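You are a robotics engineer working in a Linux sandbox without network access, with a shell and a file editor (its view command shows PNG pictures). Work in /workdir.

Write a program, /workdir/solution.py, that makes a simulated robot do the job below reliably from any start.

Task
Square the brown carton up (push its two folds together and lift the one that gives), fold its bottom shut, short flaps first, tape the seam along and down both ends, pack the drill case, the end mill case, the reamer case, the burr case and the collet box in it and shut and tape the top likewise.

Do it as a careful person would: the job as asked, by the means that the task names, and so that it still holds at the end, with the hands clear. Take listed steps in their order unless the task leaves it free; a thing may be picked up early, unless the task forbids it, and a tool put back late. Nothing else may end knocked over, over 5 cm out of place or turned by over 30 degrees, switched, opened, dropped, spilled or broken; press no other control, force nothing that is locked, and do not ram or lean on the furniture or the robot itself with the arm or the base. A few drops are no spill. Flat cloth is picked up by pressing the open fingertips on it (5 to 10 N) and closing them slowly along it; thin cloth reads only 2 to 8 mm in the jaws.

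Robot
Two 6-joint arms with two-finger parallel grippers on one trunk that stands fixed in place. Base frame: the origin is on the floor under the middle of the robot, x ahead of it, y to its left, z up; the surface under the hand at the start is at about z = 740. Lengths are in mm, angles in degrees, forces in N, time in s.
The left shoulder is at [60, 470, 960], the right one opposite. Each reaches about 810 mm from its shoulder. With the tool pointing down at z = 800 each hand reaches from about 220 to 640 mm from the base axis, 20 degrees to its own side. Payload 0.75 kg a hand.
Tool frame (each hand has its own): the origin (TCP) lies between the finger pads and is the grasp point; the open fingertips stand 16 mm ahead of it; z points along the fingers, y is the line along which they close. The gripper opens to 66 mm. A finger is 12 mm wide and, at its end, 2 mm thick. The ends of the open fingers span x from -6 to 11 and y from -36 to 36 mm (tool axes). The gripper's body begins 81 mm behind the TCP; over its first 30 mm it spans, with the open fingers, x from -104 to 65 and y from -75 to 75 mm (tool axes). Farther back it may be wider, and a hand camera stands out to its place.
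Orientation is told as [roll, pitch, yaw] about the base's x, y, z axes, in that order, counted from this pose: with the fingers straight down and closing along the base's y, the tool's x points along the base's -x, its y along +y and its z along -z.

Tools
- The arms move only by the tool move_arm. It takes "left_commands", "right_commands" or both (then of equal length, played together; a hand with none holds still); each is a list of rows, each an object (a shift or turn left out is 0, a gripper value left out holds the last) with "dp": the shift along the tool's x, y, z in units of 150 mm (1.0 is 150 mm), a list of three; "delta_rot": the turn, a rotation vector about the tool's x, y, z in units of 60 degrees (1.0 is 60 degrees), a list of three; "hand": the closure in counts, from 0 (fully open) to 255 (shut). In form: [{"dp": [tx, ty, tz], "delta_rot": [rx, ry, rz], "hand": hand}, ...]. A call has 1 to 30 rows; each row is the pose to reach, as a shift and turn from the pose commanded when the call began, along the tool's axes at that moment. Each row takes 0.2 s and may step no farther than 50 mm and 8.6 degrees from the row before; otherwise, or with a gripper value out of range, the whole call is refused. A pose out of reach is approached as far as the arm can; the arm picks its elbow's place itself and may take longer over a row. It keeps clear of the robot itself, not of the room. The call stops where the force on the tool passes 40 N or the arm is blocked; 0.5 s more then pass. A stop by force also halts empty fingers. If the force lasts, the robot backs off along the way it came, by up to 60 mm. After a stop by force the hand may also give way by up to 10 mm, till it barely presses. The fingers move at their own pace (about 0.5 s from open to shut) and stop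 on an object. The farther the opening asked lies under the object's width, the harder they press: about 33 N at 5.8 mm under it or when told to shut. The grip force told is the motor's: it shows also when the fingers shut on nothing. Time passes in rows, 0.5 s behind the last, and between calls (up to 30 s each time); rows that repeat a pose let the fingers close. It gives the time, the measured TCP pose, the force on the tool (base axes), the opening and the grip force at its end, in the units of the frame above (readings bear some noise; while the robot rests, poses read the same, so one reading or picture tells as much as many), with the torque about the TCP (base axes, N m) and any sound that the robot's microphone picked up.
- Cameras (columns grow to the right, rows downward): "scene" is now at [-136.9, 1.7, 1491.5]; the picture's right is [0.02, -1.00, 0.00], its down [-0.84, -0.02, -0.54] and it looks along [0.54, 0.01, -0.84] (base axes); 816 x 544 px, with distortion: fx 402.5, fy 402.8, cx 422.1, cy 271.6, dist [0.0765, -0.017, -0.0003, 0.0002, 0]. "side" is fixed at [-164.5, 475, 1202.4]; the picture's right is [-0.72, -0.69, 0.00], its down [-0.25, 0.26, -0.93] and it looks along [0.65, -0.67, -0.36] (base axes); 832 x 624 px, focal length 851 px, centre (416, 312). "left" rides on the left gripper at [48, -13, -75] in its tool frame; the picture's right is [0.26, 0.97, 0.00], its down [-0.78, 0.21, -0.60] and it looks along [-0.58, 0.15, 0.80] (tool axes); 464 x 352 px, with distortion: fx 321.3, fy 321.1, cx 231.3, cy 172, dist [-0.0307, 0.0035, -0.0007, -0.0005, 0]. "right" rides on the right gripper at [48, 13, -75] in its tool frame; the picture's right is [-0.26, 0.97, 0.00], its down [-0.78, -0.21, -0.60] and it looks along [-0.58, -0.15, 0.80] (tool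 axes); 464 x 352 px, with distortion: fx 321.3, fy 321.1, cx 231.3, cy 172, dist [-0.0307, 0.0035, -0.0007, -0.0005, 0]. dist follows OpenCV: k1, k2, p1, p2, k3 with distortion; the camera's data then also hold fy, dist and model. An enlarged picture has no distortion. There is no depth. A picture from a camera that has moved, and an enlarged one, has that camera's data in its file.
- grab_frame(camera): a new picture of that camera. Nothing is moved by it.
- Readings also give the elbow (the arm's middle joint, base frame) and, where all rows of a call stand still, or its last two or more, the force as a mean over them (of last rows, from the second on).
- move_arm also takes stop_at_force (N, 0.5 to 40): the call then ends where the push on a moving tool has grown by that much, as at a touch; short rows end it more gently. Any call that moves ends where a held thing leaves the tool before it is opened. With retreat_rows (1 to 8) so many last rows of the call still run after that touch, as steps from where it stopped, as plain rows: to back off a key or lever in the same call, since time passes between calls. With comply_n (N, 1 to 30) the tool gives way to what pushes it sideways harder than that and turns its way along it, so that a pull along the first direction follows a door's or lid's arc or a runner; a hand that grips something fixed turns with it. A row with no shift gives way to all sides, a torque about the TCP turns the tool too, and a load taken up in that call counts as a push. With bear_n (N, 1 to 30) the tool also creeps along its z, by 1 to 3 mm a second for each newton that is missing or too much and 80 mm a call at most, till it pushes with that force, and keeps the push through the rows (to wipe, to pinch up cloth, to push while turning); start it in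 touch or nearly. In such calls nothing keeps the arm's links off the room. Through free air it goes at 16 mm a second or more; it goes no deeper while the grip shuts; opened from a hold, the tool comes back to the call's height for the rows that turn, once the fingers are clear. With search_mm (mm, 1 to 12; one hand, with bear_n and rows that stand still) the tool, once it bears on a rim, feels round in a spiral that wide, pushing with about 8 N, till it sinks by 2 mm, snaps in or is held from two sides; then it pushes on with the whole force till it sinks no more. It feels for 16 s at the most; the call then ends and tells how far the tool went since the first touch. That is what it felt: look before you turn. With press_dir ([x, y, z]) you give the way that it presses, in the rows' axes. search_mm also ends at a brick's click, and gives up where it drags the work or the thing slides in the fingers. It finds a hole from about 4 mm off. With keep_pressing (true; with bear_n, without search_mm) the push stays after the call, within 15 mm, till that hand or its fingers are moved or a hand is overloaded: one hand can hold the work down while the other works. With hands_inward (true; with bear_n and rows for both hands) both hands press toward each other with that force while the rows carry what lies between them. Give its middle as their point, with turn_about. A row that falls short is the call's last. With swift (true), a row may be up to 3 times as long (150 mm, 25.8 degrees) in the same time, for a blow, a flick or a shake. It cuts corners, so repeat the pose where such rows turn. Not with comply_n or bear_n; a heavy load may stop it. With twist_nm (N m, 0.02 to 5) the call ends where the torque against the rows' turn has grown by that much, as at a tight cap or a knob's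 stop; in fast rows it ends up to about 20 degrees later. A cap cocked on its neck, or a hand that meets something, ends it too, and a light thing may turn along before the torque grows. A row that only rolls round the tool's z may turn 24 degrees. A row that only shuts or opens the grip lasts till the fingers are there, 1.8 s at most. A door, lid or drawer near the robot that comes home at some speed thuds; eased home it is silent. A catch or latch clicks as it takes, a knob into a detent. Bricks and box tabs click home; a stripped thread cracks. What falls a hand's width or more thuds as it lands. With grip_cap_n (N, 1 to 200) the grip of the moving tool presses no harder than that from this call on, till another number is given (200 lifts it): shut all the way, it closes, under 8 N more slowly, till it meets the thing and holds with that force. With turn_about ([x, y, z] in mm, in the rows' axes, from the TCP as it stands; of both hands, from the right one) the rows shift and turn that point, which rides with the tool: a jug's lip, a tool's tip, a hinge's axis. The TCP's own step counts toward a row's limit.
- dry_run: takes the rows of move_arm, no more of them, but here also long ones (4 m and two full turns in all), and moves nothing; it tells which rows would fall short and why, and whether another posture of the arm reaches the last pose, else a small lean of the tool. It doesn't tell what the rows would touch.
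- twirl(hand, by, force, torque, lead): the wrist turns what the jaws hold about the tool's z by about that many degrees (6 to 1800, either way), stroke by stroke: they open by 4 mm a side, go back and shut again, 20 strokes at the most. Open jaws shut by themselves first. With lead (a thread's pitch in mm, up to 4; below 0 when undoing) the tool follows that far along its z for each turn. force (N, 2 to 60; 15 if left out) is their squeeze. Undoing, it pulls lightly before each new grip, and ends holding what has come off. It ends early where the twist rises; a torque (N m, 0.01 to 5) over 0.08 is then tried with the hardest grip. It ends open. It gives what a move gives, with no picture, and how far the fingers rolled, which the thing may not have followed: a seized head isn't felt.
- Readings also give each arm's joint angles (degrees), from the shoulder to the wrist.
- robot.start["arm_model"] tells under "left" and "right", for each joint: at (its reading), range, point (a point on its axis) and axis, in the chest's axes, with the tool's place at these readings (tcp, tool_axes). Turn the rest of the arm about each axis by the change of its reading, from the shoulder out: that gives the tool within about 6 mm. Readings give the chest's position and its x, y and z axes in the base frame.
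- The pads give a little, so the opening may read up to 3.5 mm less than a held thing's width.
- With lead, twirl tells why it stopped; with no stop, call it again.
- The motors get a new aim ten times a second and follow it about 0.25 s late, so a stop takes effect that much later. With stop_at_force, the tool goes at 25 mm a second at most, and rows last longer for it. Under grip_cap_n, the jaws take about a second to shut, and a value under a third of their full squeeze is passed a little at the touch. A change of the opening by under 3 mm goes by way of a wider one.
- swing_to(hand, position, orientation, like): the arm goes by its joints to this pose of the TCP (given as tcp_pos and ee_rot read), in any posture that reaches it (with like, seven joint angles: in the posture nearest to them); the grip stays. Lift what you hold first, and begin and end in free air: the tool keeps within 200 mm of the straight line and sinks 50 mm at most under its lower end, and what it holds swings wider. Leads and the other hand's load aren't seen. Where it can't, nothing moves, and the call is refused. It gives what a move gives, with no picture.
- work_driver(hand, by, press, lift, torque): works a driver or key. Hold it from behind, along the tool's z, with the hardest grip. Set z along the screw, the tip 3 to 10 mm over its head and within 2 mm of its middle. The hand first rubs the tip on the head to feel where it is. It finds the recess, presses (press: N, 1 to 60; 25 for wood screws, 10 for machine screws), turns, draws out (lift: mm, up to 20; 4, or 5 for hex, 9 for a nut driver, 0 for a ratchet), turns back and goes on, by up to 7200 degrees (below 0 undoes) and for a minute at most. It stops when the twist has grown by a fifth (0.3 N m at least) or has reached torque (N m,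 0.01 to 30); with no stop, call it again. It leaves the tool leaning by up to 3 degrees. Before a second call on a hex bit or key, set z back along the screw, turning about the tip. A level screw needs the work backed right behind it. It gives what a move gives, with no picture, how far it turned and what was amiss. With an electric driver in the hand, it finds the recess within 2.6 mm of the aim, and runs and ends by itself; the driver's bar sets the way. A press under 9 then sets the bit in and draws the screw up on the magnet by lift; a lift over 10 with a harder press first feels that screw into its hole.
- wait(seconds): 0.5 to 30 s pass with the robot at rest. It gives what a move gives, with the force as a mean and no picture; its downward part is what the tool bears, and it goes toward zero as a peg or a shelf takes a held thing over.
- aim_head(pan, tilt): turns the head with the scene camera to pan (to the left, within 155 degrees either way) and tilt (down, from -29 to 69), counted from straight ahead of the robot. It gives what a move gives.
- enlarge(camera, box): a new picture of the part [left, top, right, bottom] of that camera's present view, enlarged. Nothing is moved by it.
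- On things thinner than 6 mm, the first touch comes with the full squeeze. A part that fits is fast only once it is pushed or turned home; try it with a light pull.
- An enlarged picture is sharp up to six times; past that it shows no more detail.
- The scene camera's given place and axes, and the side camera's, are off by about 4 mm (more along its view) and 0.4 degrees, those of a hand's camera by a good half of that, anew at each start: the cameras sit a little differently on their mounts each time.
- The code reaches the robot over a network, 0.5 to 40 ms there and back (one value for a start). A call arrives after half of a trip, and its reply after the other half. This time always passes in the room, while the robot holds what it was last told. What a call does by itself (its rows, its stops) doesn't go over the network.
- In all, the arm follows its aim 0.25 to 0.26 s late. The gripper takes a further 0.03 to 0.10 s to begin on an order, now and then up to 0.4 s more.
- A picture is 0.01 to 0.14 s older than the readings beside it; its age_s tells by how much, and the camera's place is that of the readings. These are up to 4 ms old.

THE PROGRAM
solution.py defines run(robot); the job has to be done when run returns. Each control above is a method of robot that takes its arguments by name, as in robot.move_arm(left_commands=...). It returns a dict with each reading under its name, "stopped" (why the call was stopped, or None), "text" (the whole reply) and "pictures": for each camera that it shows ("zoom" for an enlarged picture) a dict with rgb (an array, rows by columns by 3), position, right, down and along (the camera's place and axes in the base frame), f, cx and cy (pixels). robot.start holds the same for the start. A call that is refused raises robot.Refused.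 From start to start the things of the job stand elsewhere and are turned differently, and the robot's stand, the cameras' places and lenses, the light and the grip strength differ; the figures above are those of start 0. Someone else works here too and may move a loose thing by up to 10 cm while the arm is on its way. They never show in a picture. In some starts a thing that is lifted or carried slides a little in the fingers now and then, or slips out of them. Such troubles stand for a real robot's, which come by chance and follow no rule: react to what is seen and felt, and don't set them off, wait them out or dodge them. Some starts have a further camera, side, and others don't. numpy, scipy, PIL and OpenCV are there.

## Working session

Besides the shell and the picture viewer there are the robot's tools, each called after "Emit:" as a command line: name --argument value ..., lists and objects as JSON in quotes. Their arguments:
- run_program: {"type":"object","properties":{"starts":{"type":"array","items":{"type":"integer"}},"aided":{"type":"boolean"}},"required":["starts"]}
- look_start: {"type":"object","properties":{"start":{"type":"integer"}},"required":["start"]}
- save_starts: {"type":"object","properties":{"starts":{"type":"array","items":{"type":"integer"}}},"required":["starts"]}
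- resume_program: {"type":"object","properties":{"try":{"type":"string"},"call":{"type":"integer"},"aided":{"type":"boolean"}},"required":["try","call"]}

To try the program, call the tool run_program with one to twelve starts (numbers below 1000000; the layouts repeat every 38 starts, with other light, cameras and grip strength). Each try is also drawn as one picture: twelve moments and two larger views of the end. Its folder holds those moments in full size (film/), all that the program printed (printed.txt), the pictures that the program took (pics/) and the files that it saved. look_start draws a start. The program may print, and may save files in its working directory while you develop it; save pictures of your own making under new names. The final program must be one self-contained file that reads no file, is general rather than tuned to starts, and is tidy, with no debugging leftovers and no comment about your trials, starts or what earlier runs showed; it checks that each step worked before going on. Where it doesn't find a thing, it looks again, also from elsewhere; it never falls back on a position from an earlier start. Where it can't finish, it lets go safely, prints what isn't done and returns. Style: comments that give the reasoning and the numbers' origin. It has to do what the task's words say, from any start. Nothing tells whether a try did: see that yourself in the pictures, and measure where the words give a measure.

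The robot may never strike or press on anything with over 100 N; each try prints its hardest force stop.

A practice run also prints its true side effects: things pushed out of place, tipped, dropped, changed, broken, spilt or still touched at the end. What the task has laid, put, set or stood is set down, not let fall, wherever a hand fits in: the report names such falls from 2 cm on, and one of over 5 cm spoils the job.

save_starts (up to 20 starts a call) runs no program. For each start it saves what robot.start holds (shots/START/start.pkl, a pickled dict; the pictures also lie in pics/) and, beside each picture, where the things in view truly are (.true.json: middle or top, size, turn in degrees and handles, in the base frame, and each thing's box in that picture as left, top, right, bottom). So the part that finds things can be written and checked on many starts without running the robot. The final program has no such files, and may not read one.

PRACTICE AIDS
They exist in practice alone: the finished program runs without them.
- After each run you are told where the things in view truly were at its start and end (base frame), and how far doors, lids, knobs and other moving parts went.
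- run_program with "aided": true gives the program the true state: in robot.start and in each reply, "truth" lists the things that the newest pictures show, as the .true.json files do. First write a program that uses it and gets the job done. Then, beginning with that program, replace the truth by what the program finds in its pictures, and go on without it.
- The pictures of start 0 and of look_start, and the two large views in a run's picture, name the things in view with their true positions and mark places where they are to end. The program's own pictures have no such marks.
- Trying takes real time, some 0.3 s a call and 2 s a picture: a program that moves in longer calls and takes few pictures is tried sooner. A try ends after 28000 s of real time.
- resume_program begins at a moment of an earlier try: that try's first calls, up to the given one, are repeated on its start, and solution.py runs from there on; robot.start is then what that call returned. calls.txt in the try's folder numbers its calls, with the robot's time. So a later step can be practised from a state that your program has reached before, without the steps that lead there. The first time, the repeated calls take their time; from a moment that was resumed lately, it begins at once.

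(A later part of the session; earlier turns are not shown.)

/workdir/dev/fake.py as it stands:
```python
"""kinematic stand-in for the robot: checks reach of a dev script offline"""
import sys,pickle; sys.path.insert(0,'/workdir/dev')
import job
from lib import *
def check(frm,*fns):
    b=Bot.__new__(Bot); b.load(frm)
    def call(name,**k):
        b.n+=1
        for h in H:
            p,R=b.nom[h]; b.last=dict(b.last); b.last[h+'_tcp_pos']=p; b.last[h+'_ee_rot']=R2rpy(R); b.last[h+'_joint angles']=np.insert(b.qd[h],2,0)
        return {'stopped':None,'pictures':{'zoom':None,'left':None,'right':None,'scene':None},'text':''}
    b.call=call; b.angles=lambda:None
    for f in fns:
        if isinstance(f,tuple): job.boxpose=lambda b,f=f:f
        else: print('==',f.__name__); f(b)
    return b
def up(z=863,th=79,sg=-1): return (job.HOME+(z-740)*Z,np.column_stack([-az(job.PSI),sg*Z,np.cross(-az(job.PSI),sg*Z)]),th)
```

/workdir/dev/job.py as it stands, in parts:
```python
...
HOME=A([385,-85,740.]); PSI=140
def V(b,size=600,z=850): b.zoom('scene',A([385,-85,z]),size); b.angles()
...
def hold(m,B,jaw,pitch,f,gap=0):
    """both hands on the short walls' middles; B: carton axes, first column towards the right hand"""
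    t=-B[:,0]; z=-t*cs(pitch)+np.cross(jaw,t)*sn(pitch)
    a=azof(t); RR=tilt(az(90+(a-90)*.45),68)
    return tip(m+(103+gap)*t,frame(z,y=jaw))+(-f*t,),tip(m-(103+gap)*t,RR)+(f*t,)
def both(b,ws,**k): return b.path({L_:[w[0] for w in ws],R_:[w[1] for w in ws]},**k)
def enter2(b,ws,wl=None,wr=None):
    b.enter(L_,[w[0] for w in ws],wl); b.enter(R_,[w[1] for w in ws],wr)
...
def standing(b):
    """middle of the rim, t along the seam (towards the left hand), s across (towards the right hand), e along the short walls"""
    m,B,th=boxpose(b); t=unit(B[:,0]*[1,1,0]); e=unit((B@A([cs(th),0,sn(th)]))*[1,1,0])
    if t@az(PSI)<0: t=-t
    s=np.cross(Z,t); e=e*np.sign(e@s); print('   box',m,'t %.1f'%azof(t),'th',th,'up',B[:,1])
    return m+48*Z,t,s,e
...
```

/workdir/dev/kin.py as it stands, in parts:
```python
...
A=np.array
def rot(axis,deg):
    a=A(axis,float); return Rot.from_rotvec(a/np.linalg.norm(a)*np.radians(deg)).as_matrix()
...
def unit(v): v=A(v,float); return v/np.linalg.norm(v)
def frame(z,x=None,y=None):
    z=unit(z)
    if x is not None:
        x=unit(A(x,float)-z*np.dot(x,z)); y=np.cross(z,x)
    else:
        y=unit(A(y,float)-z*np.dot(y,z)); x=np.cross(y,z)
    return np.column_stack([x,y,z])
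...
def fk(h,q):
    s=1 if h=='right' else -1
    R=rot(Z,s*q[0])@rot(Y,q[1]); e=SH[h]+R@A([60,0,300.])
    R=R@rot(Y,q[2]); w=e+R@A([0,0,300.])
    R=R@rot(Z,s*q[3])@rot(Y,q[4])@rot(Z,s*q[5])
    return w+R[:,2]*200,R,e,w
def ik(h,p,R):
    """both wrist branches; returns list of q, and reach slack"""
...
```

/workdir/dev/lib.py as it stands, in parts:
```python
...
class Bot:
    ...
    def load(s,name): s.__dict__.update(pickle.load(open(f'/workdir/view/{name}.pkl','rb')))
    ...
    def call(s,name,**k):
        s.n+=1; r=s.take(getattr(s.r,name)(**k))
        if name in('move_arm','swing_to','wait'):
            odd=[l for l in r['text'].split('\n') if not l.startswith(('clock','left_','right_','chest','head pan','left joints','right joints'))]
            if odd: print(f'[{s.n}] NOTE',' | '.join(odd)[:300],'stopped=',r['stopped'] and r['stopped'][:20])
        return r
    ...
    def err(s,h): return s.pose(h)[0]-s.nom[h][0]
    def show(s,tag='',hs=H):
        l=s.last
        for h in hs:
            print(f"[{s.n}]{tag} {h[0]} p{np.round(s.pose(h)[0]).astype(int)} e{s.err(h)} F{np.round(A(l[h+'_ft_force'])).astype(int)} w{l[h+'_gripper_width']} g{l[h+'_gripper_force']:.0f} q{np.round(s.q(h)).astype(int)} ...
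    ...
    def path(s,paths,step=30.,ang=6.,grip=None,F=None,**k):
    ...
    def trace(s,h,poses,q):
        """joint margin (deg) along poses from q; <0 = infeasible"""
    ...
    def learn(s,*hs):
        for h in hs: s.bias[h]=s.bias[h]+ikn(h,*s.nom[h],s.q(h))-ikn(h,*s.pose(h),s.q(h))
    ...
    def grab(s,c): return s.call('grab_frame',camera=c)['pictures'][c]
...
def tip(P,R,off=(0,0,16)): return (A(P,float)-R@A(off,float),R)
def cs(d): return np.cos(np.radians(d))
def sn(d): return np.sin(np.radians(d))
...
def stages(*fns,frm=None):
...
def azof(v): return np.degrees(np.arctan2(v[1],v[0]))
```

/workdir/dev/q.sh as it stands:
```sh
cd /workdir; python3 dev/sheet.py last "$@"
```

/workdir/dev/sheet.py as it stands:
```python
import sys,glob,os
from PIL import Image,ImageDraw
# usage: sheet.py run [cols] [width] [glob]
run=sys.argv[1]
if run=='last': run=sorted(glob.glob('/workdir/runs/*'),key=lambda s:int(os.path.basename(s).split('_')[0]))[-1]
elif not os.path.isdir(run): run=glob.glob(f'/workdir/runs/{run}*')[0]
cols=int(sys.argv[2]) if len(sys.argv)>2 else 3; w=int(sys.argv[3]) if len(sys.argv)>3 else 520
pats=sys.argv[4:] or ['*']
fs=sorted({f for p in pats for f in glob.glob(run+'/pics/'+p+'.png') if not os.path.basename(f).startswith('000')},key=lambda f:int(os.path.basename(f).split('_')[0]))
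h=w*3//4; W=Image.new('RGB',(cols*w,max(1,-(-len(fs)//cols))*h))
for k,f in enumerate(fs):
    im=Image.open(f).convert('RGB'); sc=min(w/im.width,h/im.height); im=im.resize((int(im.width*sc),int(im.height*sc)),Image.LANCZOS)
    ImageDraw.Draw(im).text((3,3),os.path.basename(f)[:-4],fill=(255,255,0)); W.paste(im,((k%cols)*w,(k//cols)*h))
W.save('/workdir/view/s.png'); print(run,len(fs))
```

```bash
cd /workdir; cat view/log.txt; sh dev/q.sh 4 400
```

```text
== putback
[144] r p[ 516 -500  814] e[ 0.3 -2.1  6.5] F[-4  0 -3] w21.9 g27 q[ -8  22 129 149  20  19] 
{'name': 'blue tape gun', 'centre': [558.0, -484.0, 803.0], 'size': [307.0, 125.0, 58.0], 'yaw': 3.0, 'tilt': 9, 'foot_top_z': [749.0, 858.0], 'handles': [[467.0, -507.0, 818.0]]}
[149] r p[ 513 -500  768] e[-2.2 -1.8 -0.1] F[-5 -1 10] w21.7 g27 q[ -9  32 129 159  32  10] 
{'name': 'blue tape gun', 'centre': [557.0, -486.0, 769.0], 'size': [307.0, 125.0, 58.0], 'yaw': 5.0, 'tilt': 0, 'foot_top_z': [740.0, 798.0], 'handles': [[465.0, -511.0, 769.0]]}
{'name': 'blue tape gun', 'centre': [557.0, -486.0, 769.0], 'size': [307.0, 125.0, 58.0], 'yaw': 4.0, 'tilt': 0, 'foot_top_z': [740.0, 798.0], 'handles': [[465.0, -511.0, 769.0]]}
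SAVED putback at call 155
== flip2
   box [374.1 -73.9 864. ] t 146.9 th 89.1 up [ 0.  0. -1.]
   swing left direct -117 [-323.   22.] [ 28. -10. 112.  39.  62.  15.] [ 88.   8. 117.  93. -48. 116.]
[159] l p[227  25 989] e[ 1.2  2.  -1.8] F[ 0 -3 -2] w60.5 g0 q[ 88   8 117  94 -48 116] 
[159] r p[ 519 -175  993] e[2.3 1.1 2.7] F[-8 -3  0] w0.1 g19 q[  13   46   55   66   96 -105] 
[160] NOTE left hand out of reach, approached as far as the arm can: row 6 (row 6: the arm would meet the robot's body; short by 16.0 mm and 0.0 degrees) stopped= None
STOP out of reach
[161] NOTE left hand out of reach, approached as far as the arm can: row 1 (row 1: the arm would meet the robot's body; short by 23.0 mm and 0.0 degrees) stopped= None
STOP out of reach
[161] l p[251   8 888] e[0. 0. 0.] F[-2  4  2] w60.5 g0 q[ 84  25 117  75 -47 139] 
[161] r p[ 486 -157  866] e[0. 0. 0.] F[4 0 1] w0.1 g19 q[  16   52   70   67   86 -123] 
   T [331.0, -138.0, 864.0] -33.0 90 bbf=90.3 bw=90.9 fbf=90.2 ftf=-0.9 lbf=90.4 ltf=0 lw=89.1 rbf=90.3 rw=89.1 
[163] NOTE left hand out of reach, approached as far as the arm can: row 1 (row 1: the arm would meet the robot's body; short by 10.0 mm and 0.0 degrees) stopped= None
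STOP out of reach
[163] l p[251   8 888] e[0. 0. 0.] F[-1  4  2] w60.5 g0 q[ 84  25 117  75 -47 139] 
[163] r p[ 479 -153  860] e[0. 0. 0.] F[ 8  3 -4] w0.1 g19 q[  17   52   72   67   86 -123] 
[164] l p[272 -12 912] e[-3.3 -2.4 -9.9] F[-10   7  -5] w60.6 g0 q[ 81  24 111  79 -43 129] 
[164] r p[ 466 -143  920] e[-0.6  0.6 -0.8] F[14 -5 -3] w0.1 g19 q[  18   43   76   68   85 -119] 
   T [334.0, -147.0, 888.0] -31.0 90 bbf=90.3 bw=90.9 fbf=90.2 ftf=-0.8 lbf=90.4 ltf=-0 lw=89.1 rbf=90.3 rw=89.1 
[166] l p[278  25 915] e[ 3.5 -1.9 -1.7] F[-6  5  2] w60.7 g0 q[ 83  29 120  60 -67  94] 
[166] r p[ 453 -130  921] e[ 0.5 -2.7 -0.3] F[12 -5 -4] w0.1 g20 q[  20   40   82   70   80 -121] 
   T [354.0, -78.0, 838.0] -40.0 39 bbf=90.3 btf=1.5 bw=90.9 fbf=90.2 lbf=90 ltf=-0 lw=89.1 rbf=90 rw=89.1 
[168] l p[274  26 912] e[-4.1 -5.1 -4.4] F[-6  1 -5] w60.7 g0 q[ 72  25 131  24 -62  51] 
[168] r p[ 451 -128  921] e[-0.7 -0.8  0.2] F[12 -3 -4] w0.1 g19 q[  20   39   82   70   80 -121] 
   T [365.0, -70.0, 830.0] -32.0 21 bbf=90.3 btf=1.5 bw=91 fbf=90.2 lbf=89.9 ltf=-0 lw=89 rtf=-0 rw=89 
[170] l p[277  26 916] e[-0.4 -1.7 -6.2] F[-9 12  1] w60.7 g0 q[ 76  17 123  62 -37 -39] 
[170] r p[ 452 -128  922] e[-0.3 -0.8  1.5] F[12 -5 -2] w0.1 g19 q[  20   39   82   70   80 -121] 
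   T [422.0, -3.0, 857.0] -39.0 41 bbf=90.2 btf=1.5 bw=91 fbf=90.2 lbf=89.9 ltf=-0 lw=89 rtf=-0 rw=89 
[172] l p[264  61 852] e[ 4.1 -4.9  5. ] F[-5  5 10] w60.7 g0 q[ 78  25 132  48 -48 -18] 
[172] r p[440 -93 854] e[ 5.3 -3.2  8.3] F[  3 -10   2] w0.1 g19 q[  24   47   83   75   74 -128] 
   T [408.0, 33.0, 790.0] -39.0 40 bbf=90.2 btf=1.5 bw=91 fbf=90.2 ftf=-0.2 lbf=89.9 ltf=-0 lw=89 rtf=-0 rw=89 
[174] NOTE left hand out of reach, approached as far as the arm can: row 7 (row 7: the arm would meet the robot's body; short by 6.0 mm and 0.0 degrees) stopped= None
STOP out of reach
[174] l p[266  61 818] e[0. 0. 0.] F[-4 10  9] w60.7 g0 q[ 77  32 130  45 -52 -14] 
[174] r p[441 -93 815] e[0. 0. 0.] F[ 4 -8  3] w0.1 g20 q[  25   52   81   76   73 -132] 
   T [414.0, 50.0, 788.0] -40.0 58 bbf=90.2 btf=1.4 bw=91 fbf=90.2 ftf=-0.2 lbf=89.9 ltf=-0 lw=89 rtf=-0 rw=89 
[176] NOTE left hand out of reach, approached as far as the arm can: row 1 (row 1: the arm would meet the robot's body; short by 15.0 mm and 1.0 degrees) stopped= None
STOP out of reach
[177] NOTE left hand out of reach, approached as far as the arm can: row 1 (row 1: the arm would meet the robot's body; short by 26.0 mm and 0.0 degrees) stopped= None
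STOP out of reach
   T [415.0, 48.0, 792.0] -40.0 58 bbf=90.2 btf=1.4 bw=91 fbf=90.2 ftf=-0.2 lbf=89.9 ltf=-0 lw=89 rtf=-0 rw=89 
SAVED flip2 at call 178
/workdir/runs/037_start34 13
```

View /workdir/view/s.png

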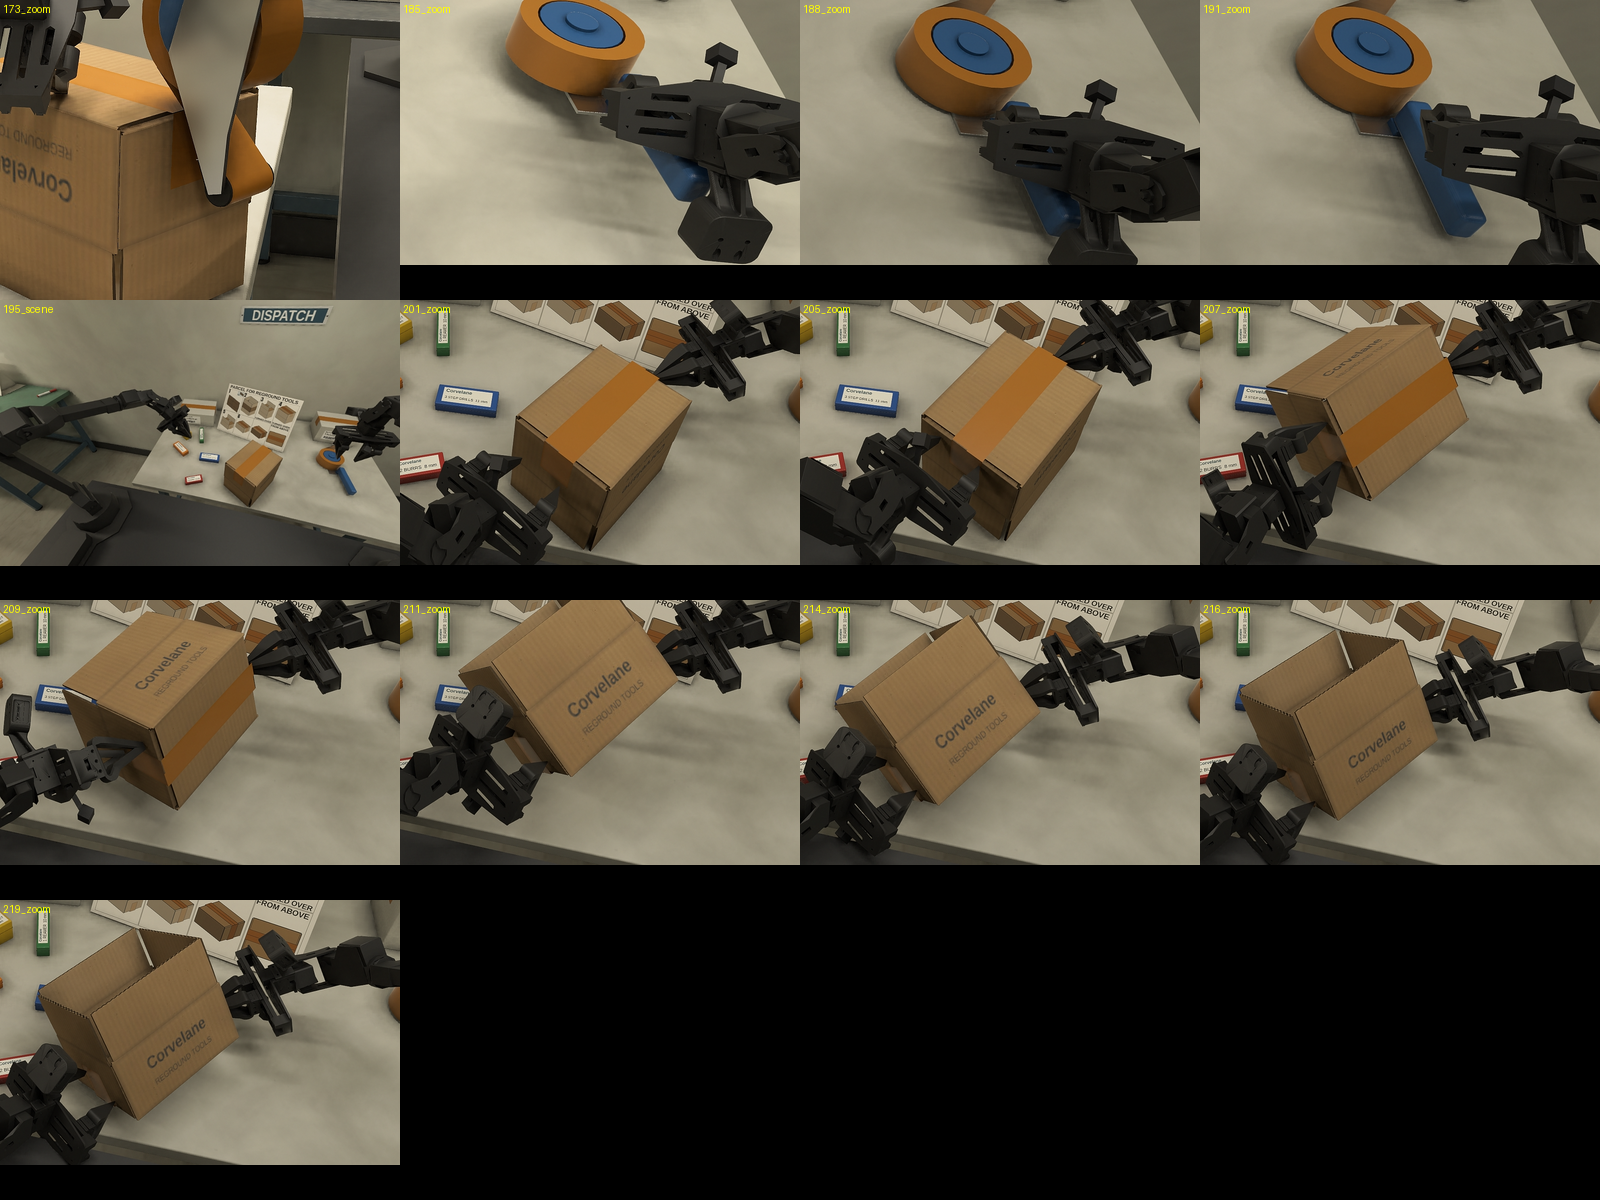

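```bash
cd /workdir; cat >> dev/lib.py <<'EOF'
def _blk(x,y,z): return [[a,b,c] for a in x for b in y for c in z]
BODY={'rail':A(_blk((-30,30),(-75,0,75),(-75,-100)),float),'cam':A(_blk((40,65),(-25,25),(-70,-90)),float),'mount':A(_blk((-40,-110),(-22,22),(-100,-150)),float),'wrist':A(_blk((-28,28),(-28,28),(-150,-225)),float)}
def plate(p,R):
    o={}
    for k,P in BODY.items():
        W=p+P@R.T; d=np.maximum(0,np.column_stack([W[:,0]-180,W[:,2]-833])); o[k]=round(np.where(d.any(1),np.linalg.norm(d,axis=1),np.maximum(W[:,0]-180,W[:,2]-833)).min())
    return o
EOF
cat > /tmp/c.py <<'EOF'
import sys; sys.path.insert(0,'/workdir/dev')
from fake import *
from job import *
for q in ([84,25,117,75,-47,139],[77,32,130,45,-52,-14]): 
    p,R=fk(L_,A(q))[:2]; print(p,plate(p,R))
b=check('putback')
for y0 in (133,140,150):
  for yp,P in ((115,(365,-10)),(125,(365,-10)),(120,(350,-10))):
    m=HOME+124*Z; PK=A([*P,740.])
    def at(m,yaw,ph,f,gap=0):
        B=rot(Z,yaw-90)@rot(Y,-ph)@np.column_stack([-Y,X,Z]); return hold(m,B,-B[:,1],np.interp(cs(ph),[-1,1],[-35,42]),f,gap)
    top=(HOME+PK)/2+175*Z
    pre=[at(m+120*Z,y0,0,0,60),at(m,y0,0,0,25)]
    turn=[at(m*[1,1,0]+top*Z,y0,0,10)]+[at(top,y0+(yp-y0)*min(1,p/60),p,10) for p in range(20,181,20)]+[at(PK+100*Z,yp,180,10),at(PK+50*Z,yp,180,10,25)]
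    ws=pre+turn
    print(y0,yp,P,[min(plate(*w[0][:2]).values()) for w in ws],[[round(b.trace(h,[w[i] for w in ws],q)) for q in ik(h,*ws[0][i][:2])[0]] for i,h in enumerate(H)])
EOF
python3 /tmp/c.py | cut -c1-200
```

```text
[250.7   7.7 886. ] {'rail': 57, 'cam': 120, 'mount': -5, 'wrist': 91}
[269.   59.9 814.6] {'rail': -15, 'cam': -11, 'mount': 62, 'wrist': 18}
133 115 (365, -10) [147, 27, 78, 69, 61, 57, 52, 66, 96, 113, 117, 114, 49, 16] [[-325, 17], [23, 13]]
133 125 (365, -10) [147, 27, 78, 66, 55, 36, 28, 52, 69, 94, 98, 95, 37, -2] [[-326, 7], [19, 13]]
133 120 (350, -10) [147, 27, 78, 65, 55, 40, 32, 52, 75, 99, 102, 99, 35, -5] [[-325, 10], [23, 13]]
140 115 (365, -10) [147, 27, 78, 65, 59, 57, 52, 66, 96, 113, 117, 114, 49, 16] [[-325, 19], [21, 10]]
140 125 (365, -10) [147, 27, 78, 65, 54, 36, 28, 52, 69, 94, 98, 95, 37, -2] [[-326, 7], [19, 10]]
140 120 (350, -10) [147, 27, 78, 65, 54, 40, 32, 52, 75, 99, 102, 99, 35, -5] [[-325, 10], [21, 10]]
150 115 (365, -10) [147, 27, 78, 65, 56, 57, 52, 66, 96, 113, 117, 114, 49, 16] [[-325, 19], [15, 4]]
150 125 (365, -10) [147, 27, 78, 65, 49, 36, 28, 52, 69, 94, 98, 95, 37, -2] [[-326, 7], [15, 4]]
150 120 (350, -10) [147, 27, 78, 65, 50, 40, 32, 52, 75, 99, 102, 99, 35, -5] [[-325, 10], [15, 4]]
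```

```bash
cd /workdir; cat >> dev/job.py <<'EOF'
PACK=A([365,-10,740.]); PSP=115
def flip2(b):
    b.grab('scene'); c,t,s,e=standing(b); m=c-48*Z; y0=azof(t)
    def at(m,yaw,ph,f,gap=0):
        B=rot(Z,yaw-90)@rot(Y,-ph)@np.column_stack([-Y,X,Z]); return hold(m,B,-B[:,1],np.interp(cs(ph),[-1,1],[-35,42]),f,gap)
    top=(HOME+PACK)/2+175*Z
    pre=[at(m+120*Z,y0,0,0,60),at(m,y0,0,0,25)]
    turn=[at(m*[1,1,0]+top*Z,y0,0,10)]+[at(top,y0+(PSP-y0)*min(1,p/60),p,10) for p in range(20,181,20)]+[at(PACK+90*Z,PSP,180,10)]
    enter2(b,pre+turn,60,0); b.show()
    both(b,pre); b.learn(*H); both(b,pre[1:]); b.show(); V(b)
    both(b,[at(m,y0,0,0,0),at(m,y0,0,10)],step=8); b.show()
    for i,j in ((0,4),(4,11)): both(b,turn[i:j],step=12,ang=4); b.show(); V(b)
    both(b,[at(PACK+50*Z,PSP,180,10)],step=6); b.show(); V(b)
    both(b,[at(PACK+54*Z,PSP,180,0,g) for g in (3,25)],step=8)
    both(b,[at(PACK+230*Z,PSP,180,0,45)]); V(b)
def splay(b):
    c,t,s,e=standing(b); b.mem['c']=(c,t,s)
    def at(ph,gap=0,f=0,r=52):
        o=[]
        for sg in (-1,1):
            u=Z*cs(ph)+sg*s*sn(ph); n=sg*s*cs(ph)-Z*sn(ph)
            R=frame(sg*t*sn(28)-Z*cs(28),x=-sg*s)
            o.append(tip(c+sg*76*s+r*u-(8+gap)*n,R)+(f*n,))
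        return o
    pre=[at(0,15,r=150),at(0,15)]; ws=[at(p,0,min(5,1+p/5)) for p in range(0,131,13)]
    enter2(b,pre+ws,0,0); b.learn(*H); both(b,pre); b.show(); V(b)
    for i,j in ((0,4),(4,8),(8,11)): both(b,ws[i:j],step=8); b.show(); V(b)
    b.call('wait',seconds=3)
    both(b,[at(p,5) for p in (110,90,70,50)]+[at(30,10,r=120)],step=12); V(b)
EOF
cat > solution.py <<'EOF'
import sys; sys.path.insert(0,'/workdir/dev')
from job import *
run=stages(flip2,splay,frm='putback')
EOF
```

```text
(no output)
```

Emit:
resume_program --try "037_start34" --call 155 --aided true

```text
start 34: the program ran to its end; ended at 324 s after 33 calls; force stops 0; side effects: none; picture: runs/038_start34/film.png
truly, at the start (base frame, mm): brown carton middle [416.0, -64.0, 742.0], turned -77.0 degrees; drill case middle [472.0, 144.0, 751.0], turned -87.0 degrees; brown carton inside top [375.0, -74.0, 818.0], turned -77.0 degrees; end mill case middle [502.0, 323.0, 752.0], turned -127.0 degrees; reamer case middle [638.0, 231.0, 753.0], turned 14.0 degrees; burr case middle [320.0, 191.0, 750.0], turned -66.0 degrees; collet box middle [614.0, 320.0, 764.0], turned -37.0 degrees; brown carton left bottom flap middle [330.0, -58.0, 748.0], turned to 0.0 degrees (shut 90.0, open 0.0); brown carton front bottom flap middle [332.0, -84.0, 742.0], turned to 0.0 degrees (shut 90.0, open 0.0); brown carton back bottom flap middle [366.0, -230.0, 751.0], turned to 0.0 degrees (shut 90.0, open 0.0); brown carton left wall middle [411.0, -40.0, 748.0], turned to 2.0 degrees (shut 90.0, open 0.0); brown carton back wall middle [450.0, -210.0, 751.0], turned to 178.0 degrees (shut 90.0, open 0.0); brown carton left top flap middle [491.0, -21.0, 748.0], turned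 to 0.0 degrees (shut 90.0, open 0.0); brown carton front top flap middle [500.0, -45.0, 742.0], turned to 0.0 degrees (shut 90.0, open 0.0); brown carton back top flap middle [534.0, -191.0, 751.0], turned to 0.0 degrees (shut 90.0, open 0.0)
truly, at the end (base frame, mm): brown carton middle [477.0, 56.0, 790.0], turned -65.0 degrees; drill case middle [478.0, 147.0, 751.0], turned -82.0 degrees; brown carton inside top [408.0, 23.0, 748.0], turned -65.0 degrees; end mill case middle [502.0, 323.0, 752.0], turned -127.0 degrees; reamer case middle [638.0, 231.0, 753.0], turned 14.0 degrees; burr case middle [320.0, 191.0, 750.0], turned -66.0 degrees; collet box middle [614.0, 320.0, 764.0], turned -37.0 degrees; brown carton front top flap middle [489.0, 62.0, 874.0], turned to -20.2 degrees (shut 90.0, open 0.0); brown carton back top flap middle [309.0, -27.0, 855.0], turned to -63.7 degrees (shut 90.0, open 0.0); brown carton right top flap middle [452.0, -70.0, 872.0], turned to -0.0 degrees (shut 90.0, open 0.0); brown carton left top flap middle [364.0, 114.0, 872.0], turned to 0.0 degrees (shut 90.0, open 0.0); brown carton back wall middle [339.0, -12.0, 790.0], turned to 91.0 degrees (shut 90.0, open 0.0); brown carton right wall middle [452.0, -70.0, 790.0], turned to 89.0 degrees (shut 90.0, open 0.0); brown carton left wall middle [364.0, 114.0, 790.0], turned to 89.0 degrees (shut 90.0, open 0.0); brown carton front bottom flap middle [443.0, 40.0, 742.0], turned to 90.1 degrees (shut 90.0, open 0.0); brown carton right bottom flap middle [435.0, -36.0, 746.0], turned to 89.8 degrees (shut 90.0, open 0.0)
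truly, parts that move: brown carton left bottom flap turns from 90 (shut) to 0 (open) degrees: 0 at the start, 0 to 90.4 on the way, 89.8 at the end; brown carton front bottom flap turns from 90 (shut) to 0 (open) degrees: 0 at the start, 0 to 90.2 on the way, 90.1 at the end; brown carton back bottom flap turns from 90 (shut) to 0 (open) degrees: 0 at the start, 0 to 90.3 on the way, 90.1 at the end; brown carton left wall turns from 90 (shut) to 0 (open) degrees: 2 at the start, 2 to 89.1 on the way, 89 at the end; brown carton back wall turns from 90 (shut) to 0 (open) degrees: 178 at the start, 90.9 to 178 on the way, 91 at the end; brown carton left top flap turns from 90 (shut) to 0 (open) degrees: 0 at the start, -0.1 to 0 on the way, 0 at the end; brown carton front top flap turns from 90 (shut) to 0 (open) degrees: 0 at the start, -42.5 to 0.3 on the way, -20.2 at the end; brown carton back top flap turns from 90 (shut) to 0 (open) degrees: 0 at the start, -112.6 to 3.6 on the way, -63.7 at the end
```

```bash
cd /workdir; cat view/log.txt; sh dev/q.sh 4 400
```

```text
== flip2
   box [374.1 -73.8 864. ] t 146.9 th 89.1 up [ 0.  0. -1.]
   swing left direct -135 [-325.   17.] [ 28. -10. 112.  39.  62.  15.] [ 83.   7. 107. 126. -45.  83.]
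[159] l p[228  24 990] e[ 0.   2.7 -4.3] F[-1  0 -2] w60.5 g0 q[ 83   7 108 126 -45  82] 
[159] r p[ 519 -175  992] e[1.7 1.3 2.1] F[-9 -1 -1] w0.0 g20 q[  13   46   55   66   96 -105] 
[161] l p[258   2 875] e[ 1.2 -0.8  0.5] F[-2  6  1] w60.5 g0 q[ 79  23 110 104 -33 108] 
[161] r p[ 487 -157  866] e[-0.3  0.2 -3.7] F[3 2 1] w0.0 g19 q[  16   52   70   66   86 -122] 
   T [331.0, -138.0, 864.0] -33.0 90 bbf=90.3 btf=1.9 bw=90.9 fbf=90.2 lbf=90.4 ltf=0 lw=89.1 rbf=90.3 rw=89.1 
[163] l p[273 -17 875] e[-4.5 -6.   0.7] F[-11  11   0] w60.5 g0 q[ 77  26 104 107 -32 102] 
[163] r p[ 466 -148  863] e[-1.1 -4.  -6.8] F[11 -5 -3] w0.0 g19 q[  18   49   77   68   83 -125] 
[164] l p[318  53 916] e[-2.8 -4.3 -1.7] F[-6  8  2] w60.5 g0 q[ 67  20 131  26 -53 106] 
[164] r p[ 420 -159  915] e[-1.2 -3.2 -6.2] F[12 -8 -2] w0.0 g19 q[  18   29  104   78   70 -128] 
   T [343.0, -69.0, 850.0] -63.0 30 bbf=90.3 btf=0.8 bw=90.9 fbf=90.2 lbf=90 ltf=-0 lw=89.1 rbf=90 rw=89.1 
[167] l p[316  90 842] e[ 0.4 -5.1  2.8] F[-4  7  2] w60.8 g0 q[ 51  20 132 -25 -29  13] 
[167] r p[ 412 -123  834] e[ 0.6 -5.2 -2.5] F[  1 -11   1] w0.0 g19 q[  23   41  102   86   65 -139] 
   T [438.0, 17.0, 828.0] -65.0 83 bbf=90.2 btf=0.8 bw=91 fbf=90.2 ftf=0.3 lbf=89.9 ltf=-0 lw=89.1 rtf=-0 rw=89.1 
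[169] l p[316  91 802] e[-0.  -3.9  2.8] F[-9 13  5] w60.8 g0 q[ 51  28 132 -20 -37   7] 
[169] r p[ 411 -122  794] e[-0.5 -4.5 -1.6] F[  2 -12   2] w0.0 g19 q[  23   47  101   88   65 -145] 
   T [438.0, 18.0, 789.0] -66.0 84 bbf=90.2 bw=91 fbf=90.2 lbf=89.9 ltf=-0 lw=89.1 rbf=89.9 rtf=-0 rw=89 
   T [437.0, 19.0, 790.0] -67.0 90 btf=0.8 bw=91 ftf=0.3 lbf=89.9 ltf=-0 lw=89 rbf=89.9 rtf=-0 rw=89 
SAVED flip2 at call 173
== splay
   box [366.2 -12.5 790. ] t 113.1 th 89.0 up [0. 0. 1.]
   swing left direct -320 [26.  4.] [ 48. -11. 135. -95. -14.  85.] [49. 26. 69.  9. 59. 70.]
   swing right direct -328 [-328.   22.] [  18.   23.   99.   74.   73. -119.] [  49.   20.   79. -153.  -71.   19.]
[178] l p[412  16 907] e[-0.2  0.9  2.5] F[ 1 -1  2] w0.0 g9 q[49 30 80 12 43 65] 
[178] r p[320 -42 910] e[-0.1 -1.9  6.3] F[-1  1  2] w0.0 g19 q[  49   24   90 -149  -57   10] 
   T [437.0, 19.0, 790.0] -67.0 90 bbf=90.2 btf=0.8 bw=91 fbf=90.2 ftf=0.3 ltf=-0 lw=89 rtf=-0 rw=89 
[180] l p[452  30 902] e[-5.4 -4.5  4.1] F[-7  2  4] w0.0 g9 q[45 34 75 15 45 59] 
[180] r p[275 -61 898] e[-0.2 -1.4  0.9] F[8 7 0] w0.0 g18 q[  52   18  102 -147  -50    9] 
   T [438.0, 16.0, 790.0] -68.0 90 bbf=90.1 btf=-26.3 bw=91 fbf=90.1 ftf=-24.4 ltf=-0 lw=89 rtf=-0 rw=89 
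[182] l p[453  19 865] e[-28.3 -25.9   6.2] F[-7 -4 11] w0.0 g10 q[45 39 74 18 43 54] 
[182] r p[259 -72 864] e[ 7.7 -2.7  4.5] F[4 1 7] w0.0 g19 q[  53   19  109 -143  -43    5] 
   T [442.0, 18.0, 790.0] -69.0 90 bbf=90.1 btf=-74.5 bw=91 fbf=90.1 ftf=-42.5 ltf=-0.1 lw=89 rtf=-0 rw=89 
[184] l p[448  20 831] e[-26.1 -22.4   6.4] F[-2 -3  9] w0.0 g9 q[45 41 76 20 39 53] 
[184] r p[269 -67 832] e[11.2 -0.3  7.3] F[ 0 -3  5] w0.0 g19 q[  52   24  109 -140  -38    0] 
   T [458.0, 38.0, 790.0] -64.0 90 bbf=90.1 btf=-112.5 bw=91 fbf=90.1 ftf=-31.6 lbf=89.8 rbf=89.8 rtf=-0 rw=89 
   T [477.0, 56.0, 790.0] -65.0 90 btf=-63.7 bw=91 fbf=90.1 ftf=-20.2 ltf=0 lw=89 rbf=89.8 rtf=-0 rw=89 
SAVED splay at call 188
/workdir/runs/038_start34 11
```

View /workdir/view/s.png

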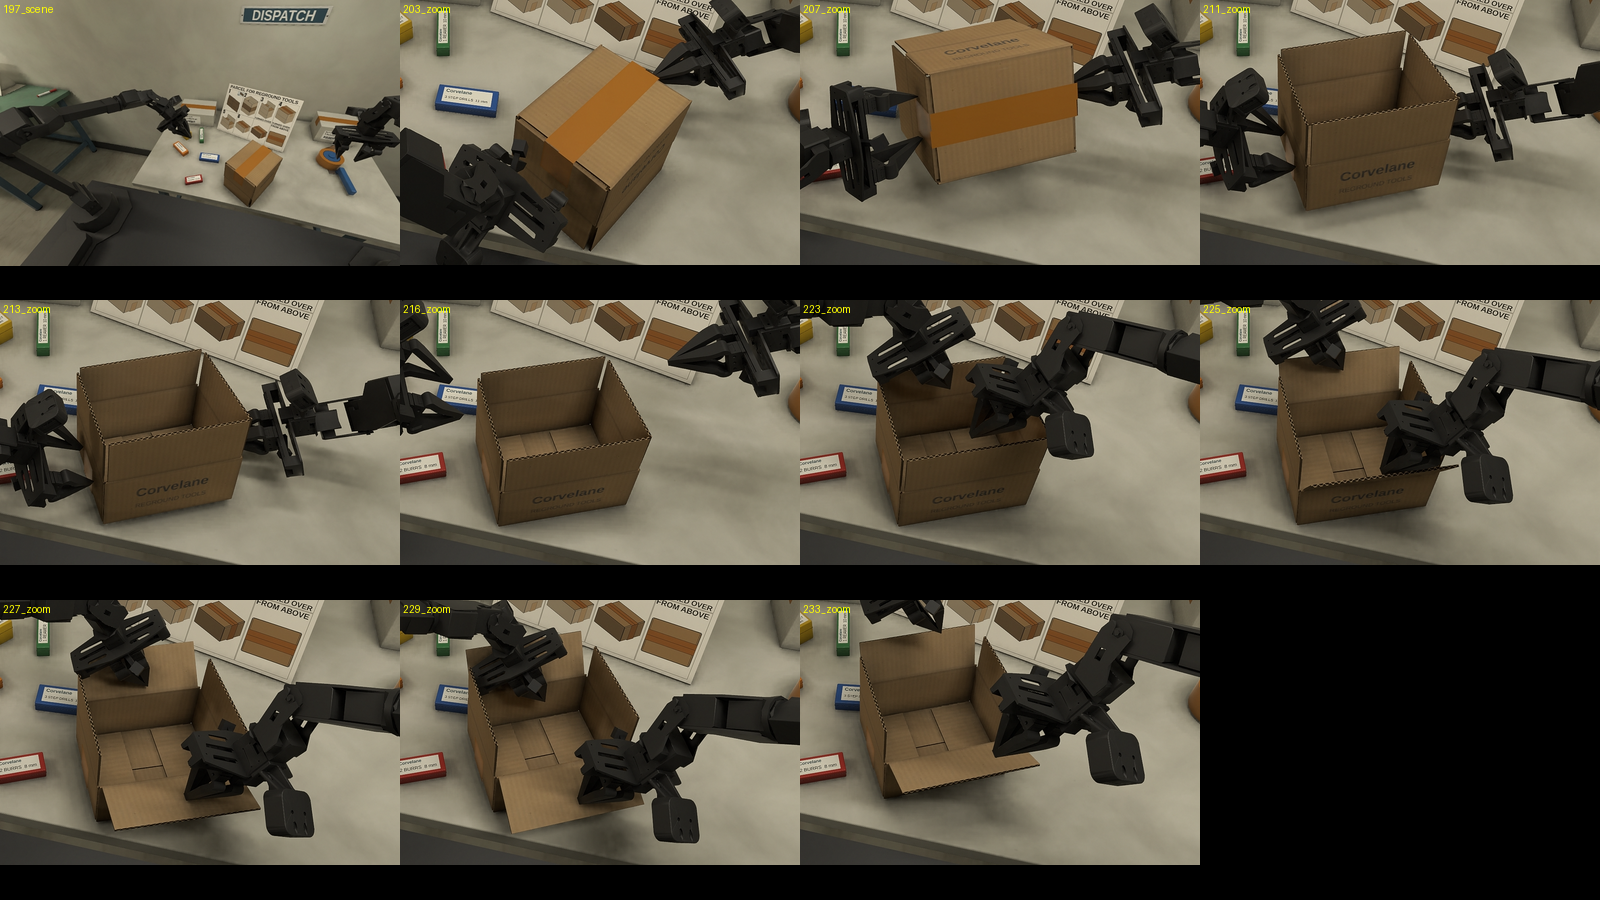

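```bash
cd /workdir; cat >> dev/job.py <<'EOF'
def splay(b):
    c,t,s,e=standing(b); b.mem['c']=(c,t,s)
    def at(ph,gap=0,f=(0,0),r=57):
        o=[]
        for sg,ff in zip((-1,1),f):
            u=Z*cs(ph)+sg*s*sn(ph); n=sg*s*cs(ph)-Z*sn(ph)
            R=frame(sg*t*sn(25)-Z*cs(25),x=s if sg<0 else s*RS)
            o.append(tip(c+sg*76*s+r*u-(np.interp(ph,[0,40],[9,4])+gap)*n,R)+(ff*n,))
        return o
    RS=1
    pre=[at(0,15,r=150),at(0,15)]; ws=[at(p) for p in range(0,121,15)]
    enter2(b,pre+ws,0,0); b.learn(*H); both(b,pre); b.show(); V(b)
    f=A([4.,4.])
    for ph in range(10,116,15):
        w=at(ph,0,f); both(b,[w],step=8); lag=A([-b.err(h)@unit(x[2]) for h,x in zip(H,w)]); f=np.clip(f+.4*lag,3,12)
        print(ph,lag,f,[round(b.err(h)@(Z*cs(ph)+sg*s*sn(ph))) for h,sg in zip(H,(-1,1))]); V(b)
    b.call('wait',seconds=3)
    both(b,[at(p,5) for p in (100,80,60)]+[at(30,10,r=130)],step=12); V(b)
EOF
cat > solution.py <<'EOF'
import sys; sys.path.insert(0,'/workdir/dev')
from job import *
run=stages(splay,frm='flip2')
EOF
python3 - <<'EOF'
import json,glob
t=json.load(open(glob.glob('/workdir/shots/34/pics/*scene.true.json')[0])); t=t['things'] if isinstance(t,dict) else t
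for x in t[:7]: print(x)
EOF
```

```text
{'name': 'brown carton', 'centre': [416.0, -64.0, 742.0], 'size': [200.0, 96.0, 4.0], 'yaw': -77.0, 'tilt': 0, 'foot_top_z': [740.0, 743.0]}
{'name': 'drill case', 'centre': [472.0, 144.0, 751.0], 'size': [110.0, 45.0, 22.0], 'yaw': -87.0, 'tilt': 0, 'foot_top_z': [740.0, 762.0], 'box': [406, 312, 449, 334]}
{'name': 'brown carton inside', 'top': [375.0, -74.0, 818.0], 'size': [188.0, 138.0], 'yaw': -77.0}
{'name': 'end mill case', 'centre': [502.0, 323.0, 752.0], 'size': [105.0, 40.0, 24.0], 'yaw': -127.0, 'tilt': 0, 'foot_top_z': [740.0, 764.0], 'box': [353, 289, 385, 321]}
{'name': 'reamer case', 'centre': [638.0, 231.0, 753.0], 'size': [120.0, 26.0, 26.0], 'yaw': 14.0, 'tilt': 0, 'foot_top_z': [740.0, 766.0], 'box': [407, 261, 416, 293]}
{'name': 'burr case', 'centre': [320.0, 191.0, 750.0], 'size': [85.0, 36.0, 20.0], 'yaw': -66.0, 'tilt': 0, 'foot_top_z': [740.0, 760.0], 'box': [377, 356, 414, 379]}
{'name': 'collet box', 'centre': [614.0, 320.0, 764.0], 'size': [45.0, 45.0, 48.0], 'yaw': -37.0, 'tilt': 0, 'foot_top_z': [740.0, 788.0], 'box': [371, 262, 392, 287]}
```

Emit:
resume_program --try "038_start34" --call 173 --aided true

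```text
start 34: the program ran to its end; ended at 324 s after 24 calls; force stops 1, the hardest at 50 N; side effects: none; picture: runs/039_start34/film.png
truly, at the start (base frame, mm): brown carton middle [416.0, -64.0, 742.0], turned -77.0 degrees; drill case middle [472.0, 144.0, 751.0], turned -87.0 degrees; brown carton inside top [375.0, -74.0, 818.0], turned -77.0 degrees; end mill case middle [502.0, 323.0, 752.0], turned -127.0 degrees; reamer case middle [638.0, 231.0, 753.0], turned 14.0 degrees; burr case middle [320.0, 191.0, 750.0], turned -66.0 degrees; collet box middle [614.0, 320.0, 764.0], turned -37.0 degrees; brown carton left bottom flap middle [330.0, -58.0, 748.0], turned to 0.0 degrees (shut 90.0, open 0.0); brown carton front bottom flap middle [332.0, -84.0, 742.0], turned to 0.0 degrees (shut 90.0, open 0.0); brown carton back bottom flap middle [366.0, -230.0, 751.0], turned to 0.0 degrees (shut 90.0, open 0.0); brown carton left wall middle [411.0, -40.0, 748.0], turned to 2.0 degrees (shut 90.0, open 0.0); brown carton back wall middle [450.0, -210.0, 751.0], turned to 178.0 degrees (shut 90.0, open 0.0); brown carton left top flap middle [491.0, -21.0, 748.0], turned to 0.0 degrees (shut 90.0, open 0.0); brown carton front top flap middle [500.0, -45.0, 742.0], turned to 0.0 degrees (shut 90.0, open 0.0); brown carton back top flap middle [534.0, -191.0, 751.0], turned to 0.0 degrees (shut 90.0, open 0.0)
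truly, at the end (base frame, mm): brown carton middle [463.0, -43.0, 790.0], turned -114.0 degrees; drill case middle [490.0, 145.0, 751.0], turned -71.0 degrees; brown carton inside top [393.0, -13.0, 748.0], turned -114.0 degrees; end mill case middle [502.0, 323.0, 752.0], turned -127.0 degrees; reamer case middle [638.0, 231.0, 753.0], turned 14.0 degrees; burr case middle [320.0, 191.0, 750.0], turned -66.0 degrees; collet box middle [614.0, 320.0, 764.0], turned -37.0 degrees; brown carton left top flap middle [438.0, 92.0, 870.0], turned to -20.7 degrees (shut 90.0, open 0.0); brown carton front top flap middle [464.0, -44.0, 876.0], turned to -1.5 degrees (shut 90.0, open 0.0); brown carton back top flap middle [322.0, 16.0, 876.0], turned to -0.2 degrees (shut 90.0, open 0.0); brown carton right top flap middle [348.0, -116.0, 871.0], turned to -15.4 degrees (shut 90.0, open 0.0); brown carton left wall middle [433.0, 80.0, 790.0], turned to 89.0 degrees (shut 90.0, open 0.0); brown carton right wall middle [352.0, -107.0, 790.0], turned to 89.0 degrees (shut 90.0, open 0.0); brown carton back wall middle [322.0, 16.0, 790.0], turned to 91.0 degrees (shut 90.0, open 0.0); brown carton left bottom flap middle [419.0, 44.0, 746.0], turned to 89.8 degrees (shut 90.0, open 0.0); brown carton front bottom flap middle [428.0, -28.0, 742.0], turned to 90.1 degrees (shut 90.0, open 0.0)
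truly, parts that move: brown carton left bottom flap turns from 90 (shut) to 0 (open) degrees: 0 at the start, 0 to 90.4 on the way, 89.8 at the end; brown carton front bottom flap turns from 90 (shut) to 0 (open) degrees: 0 at the start, 0 to 90.2 on the way, 90.1 at the end; brown carton back bottom flap turns from 90 (shut) to 0 (open) degrees: 0 at the start, 0 to 90.3 on the way, 90.1 at the end; brown carton left wall turns from 90 (shut) to 0 (open) degrees: 2 at the start, 2 to 89.1 on the way, 89 at the end; brown carton back wall turns from 90 (shut) to 0 (open) degrees: 178 at the start, 90.9 to 178 on the way, 91 at the end; brown carton left top flap turns from 90 (shut) to 0 (open) degrees: 0 at the start, -41.7 to 0 on the way, -20.7 at the end; brown carton front top flap turns from 90 (shut) to 0 (open) degrees: 0 at the start, -12 to 0 on the way, -1.5 at the end; brown carton back top flap turns from 90 (shut) to 0 (open) degrees: 0 at the start, -8.1 to 1.9 on the way, -0.2 at the end
```

```bash
cd /workdir; cat view/log.txt; sh dev/q.sh 4 400
```

```text
== splay
   box [366.2 -12.5 790. ] t 113.1 th 89.0 up [0. 0. 1.]
   swing left direct -319 [26.  3.] [ 48. -11. 135. -95. -14.  85.] [50. 28. 64.  8. 64. 71.]
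[177] l p[413  16 912] e[1.5 1.7 2.7] F[0 0 3] w0.0 g10 q[50 32 76  9 49 68] 
[177] r p[319 -39 910] e[-1.7 -0.3  0.3] F[0 0 2] w0.0 g19 q[50 26 87 26 59 15] 
   T [436.0, 19.0, 790.0] -67.0 90 bbf=90.2 btf=0.9 bw=91 fbf=90.2 ftf=-0.2 ltf=0 lw=89 rtf=-0 rw=89 
10 [ 3.1 -3.6] [5.3 3. ] [1, -6]
   T [431.0, 13.0, 790.0] -70.0 90 bbf=90.1 btf=-7.8 bw=91 fbf=90.2 ftf=-11.1 ltf=0 lw=89 rbf=89.8 rtf=-0 rw=89 
25 [1.2 1.3] [5.7 3.5] [1, -5]
   T [444.0, 17.0, 790.0] -96.0 90 btf=-8.1 bw=91 fbf=90.1 ftf=-12 ltf=0 lw=89 rbf=89.8 rtf=-6.1 rw=89 
40 [-11.3  -2.9] [3. 3.] [6, 0]
   T [456.0, -29.0, 790.0] -115.0 90 btf=-5.1 bw=91 fbf=90.1 ftf=-1.1 lbf=89.8 ltf=-4.2 lw=89 rtf=-12.8 rw=89 
55 [ 2.6 -3.6] [4. 3.] [6, -1]
   T [456.0, -32.0, 790.0] -115.0 90 btf=-1.3 bw=91 ftf=-1.8 lbf=89.8 ltf=-4.9 lw=89 rbf=89.8 rtf=-20.4 rw=89 
70 [ 9.5 -2.1] [7.9 3. ] [-1, 0]
   T [456.0, -33.0, 790.0] -115.0 90 btf=-1.3 bw=91 fbf=90.1 ftf=-4.6 lbf=89.8 ltf=-11.5 lw=89 rtf=-27.7 rw=89 
85 [ 5.2 -0.4] [9.9 3. ] [-7, 0]
   T [457.0, -34.0, 790.0] -114.0 90 btf=-1.2 bw=91 fbf=90.1 ftf=-6.2 lbf=89.8 ltf=-22.1 lw=89 rtf=-33.1 rw=89 
100 [ 8.4 11.2] [12.   7.5] [5, -4]
   T [460.0, -38.0, 790.0] -115.0 90 btf=-1.2 bw=91 fbf=90.1 ftf=-1.4 lbf=89.8 ltf=-38.7 lw=89 rtf=-32.9 rw=89 
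[193] NOTE stops so far: 1, the hardest at 50 N | stopped in row 3 (right hand): the force on the tool passed its limit at 50 N (the readings are from after the stop); the commanded pose is now the measured one stopped= stopped in row 3 (ri
STOP stopped in row 3 (right hand): the force on the tool passed its limit at 50 N (the readings are from after the stop); the commanded pose is now the measured one
115 [0. 0.] [12.   7.5] [0, 0]
   T [460.0, -38.0, 790.0] -115.0 90 btf=-1.2 bw=91 fbf=90.1 ftf=-1.4 lbf=89.8 ltf=-41.7 lw=89 rtf=-32.2 rw=89 
[195] NOTE stops so far: 1, the hardest at 50 N stopped= None
[196] NOTE stops so far: 1, the hardest at 50 N stopped= None
   T [463.0, -43.0, 790.0] -114.0 90 btf=-0.2 bw=91 fbf=90.1 ftf=-1.5 lbf=89.8 ltf=-20.7 lw=89 rtf=-15.4 rw=89 
SAVED splay at call 197
/workdir/runs/039_start34 11
```

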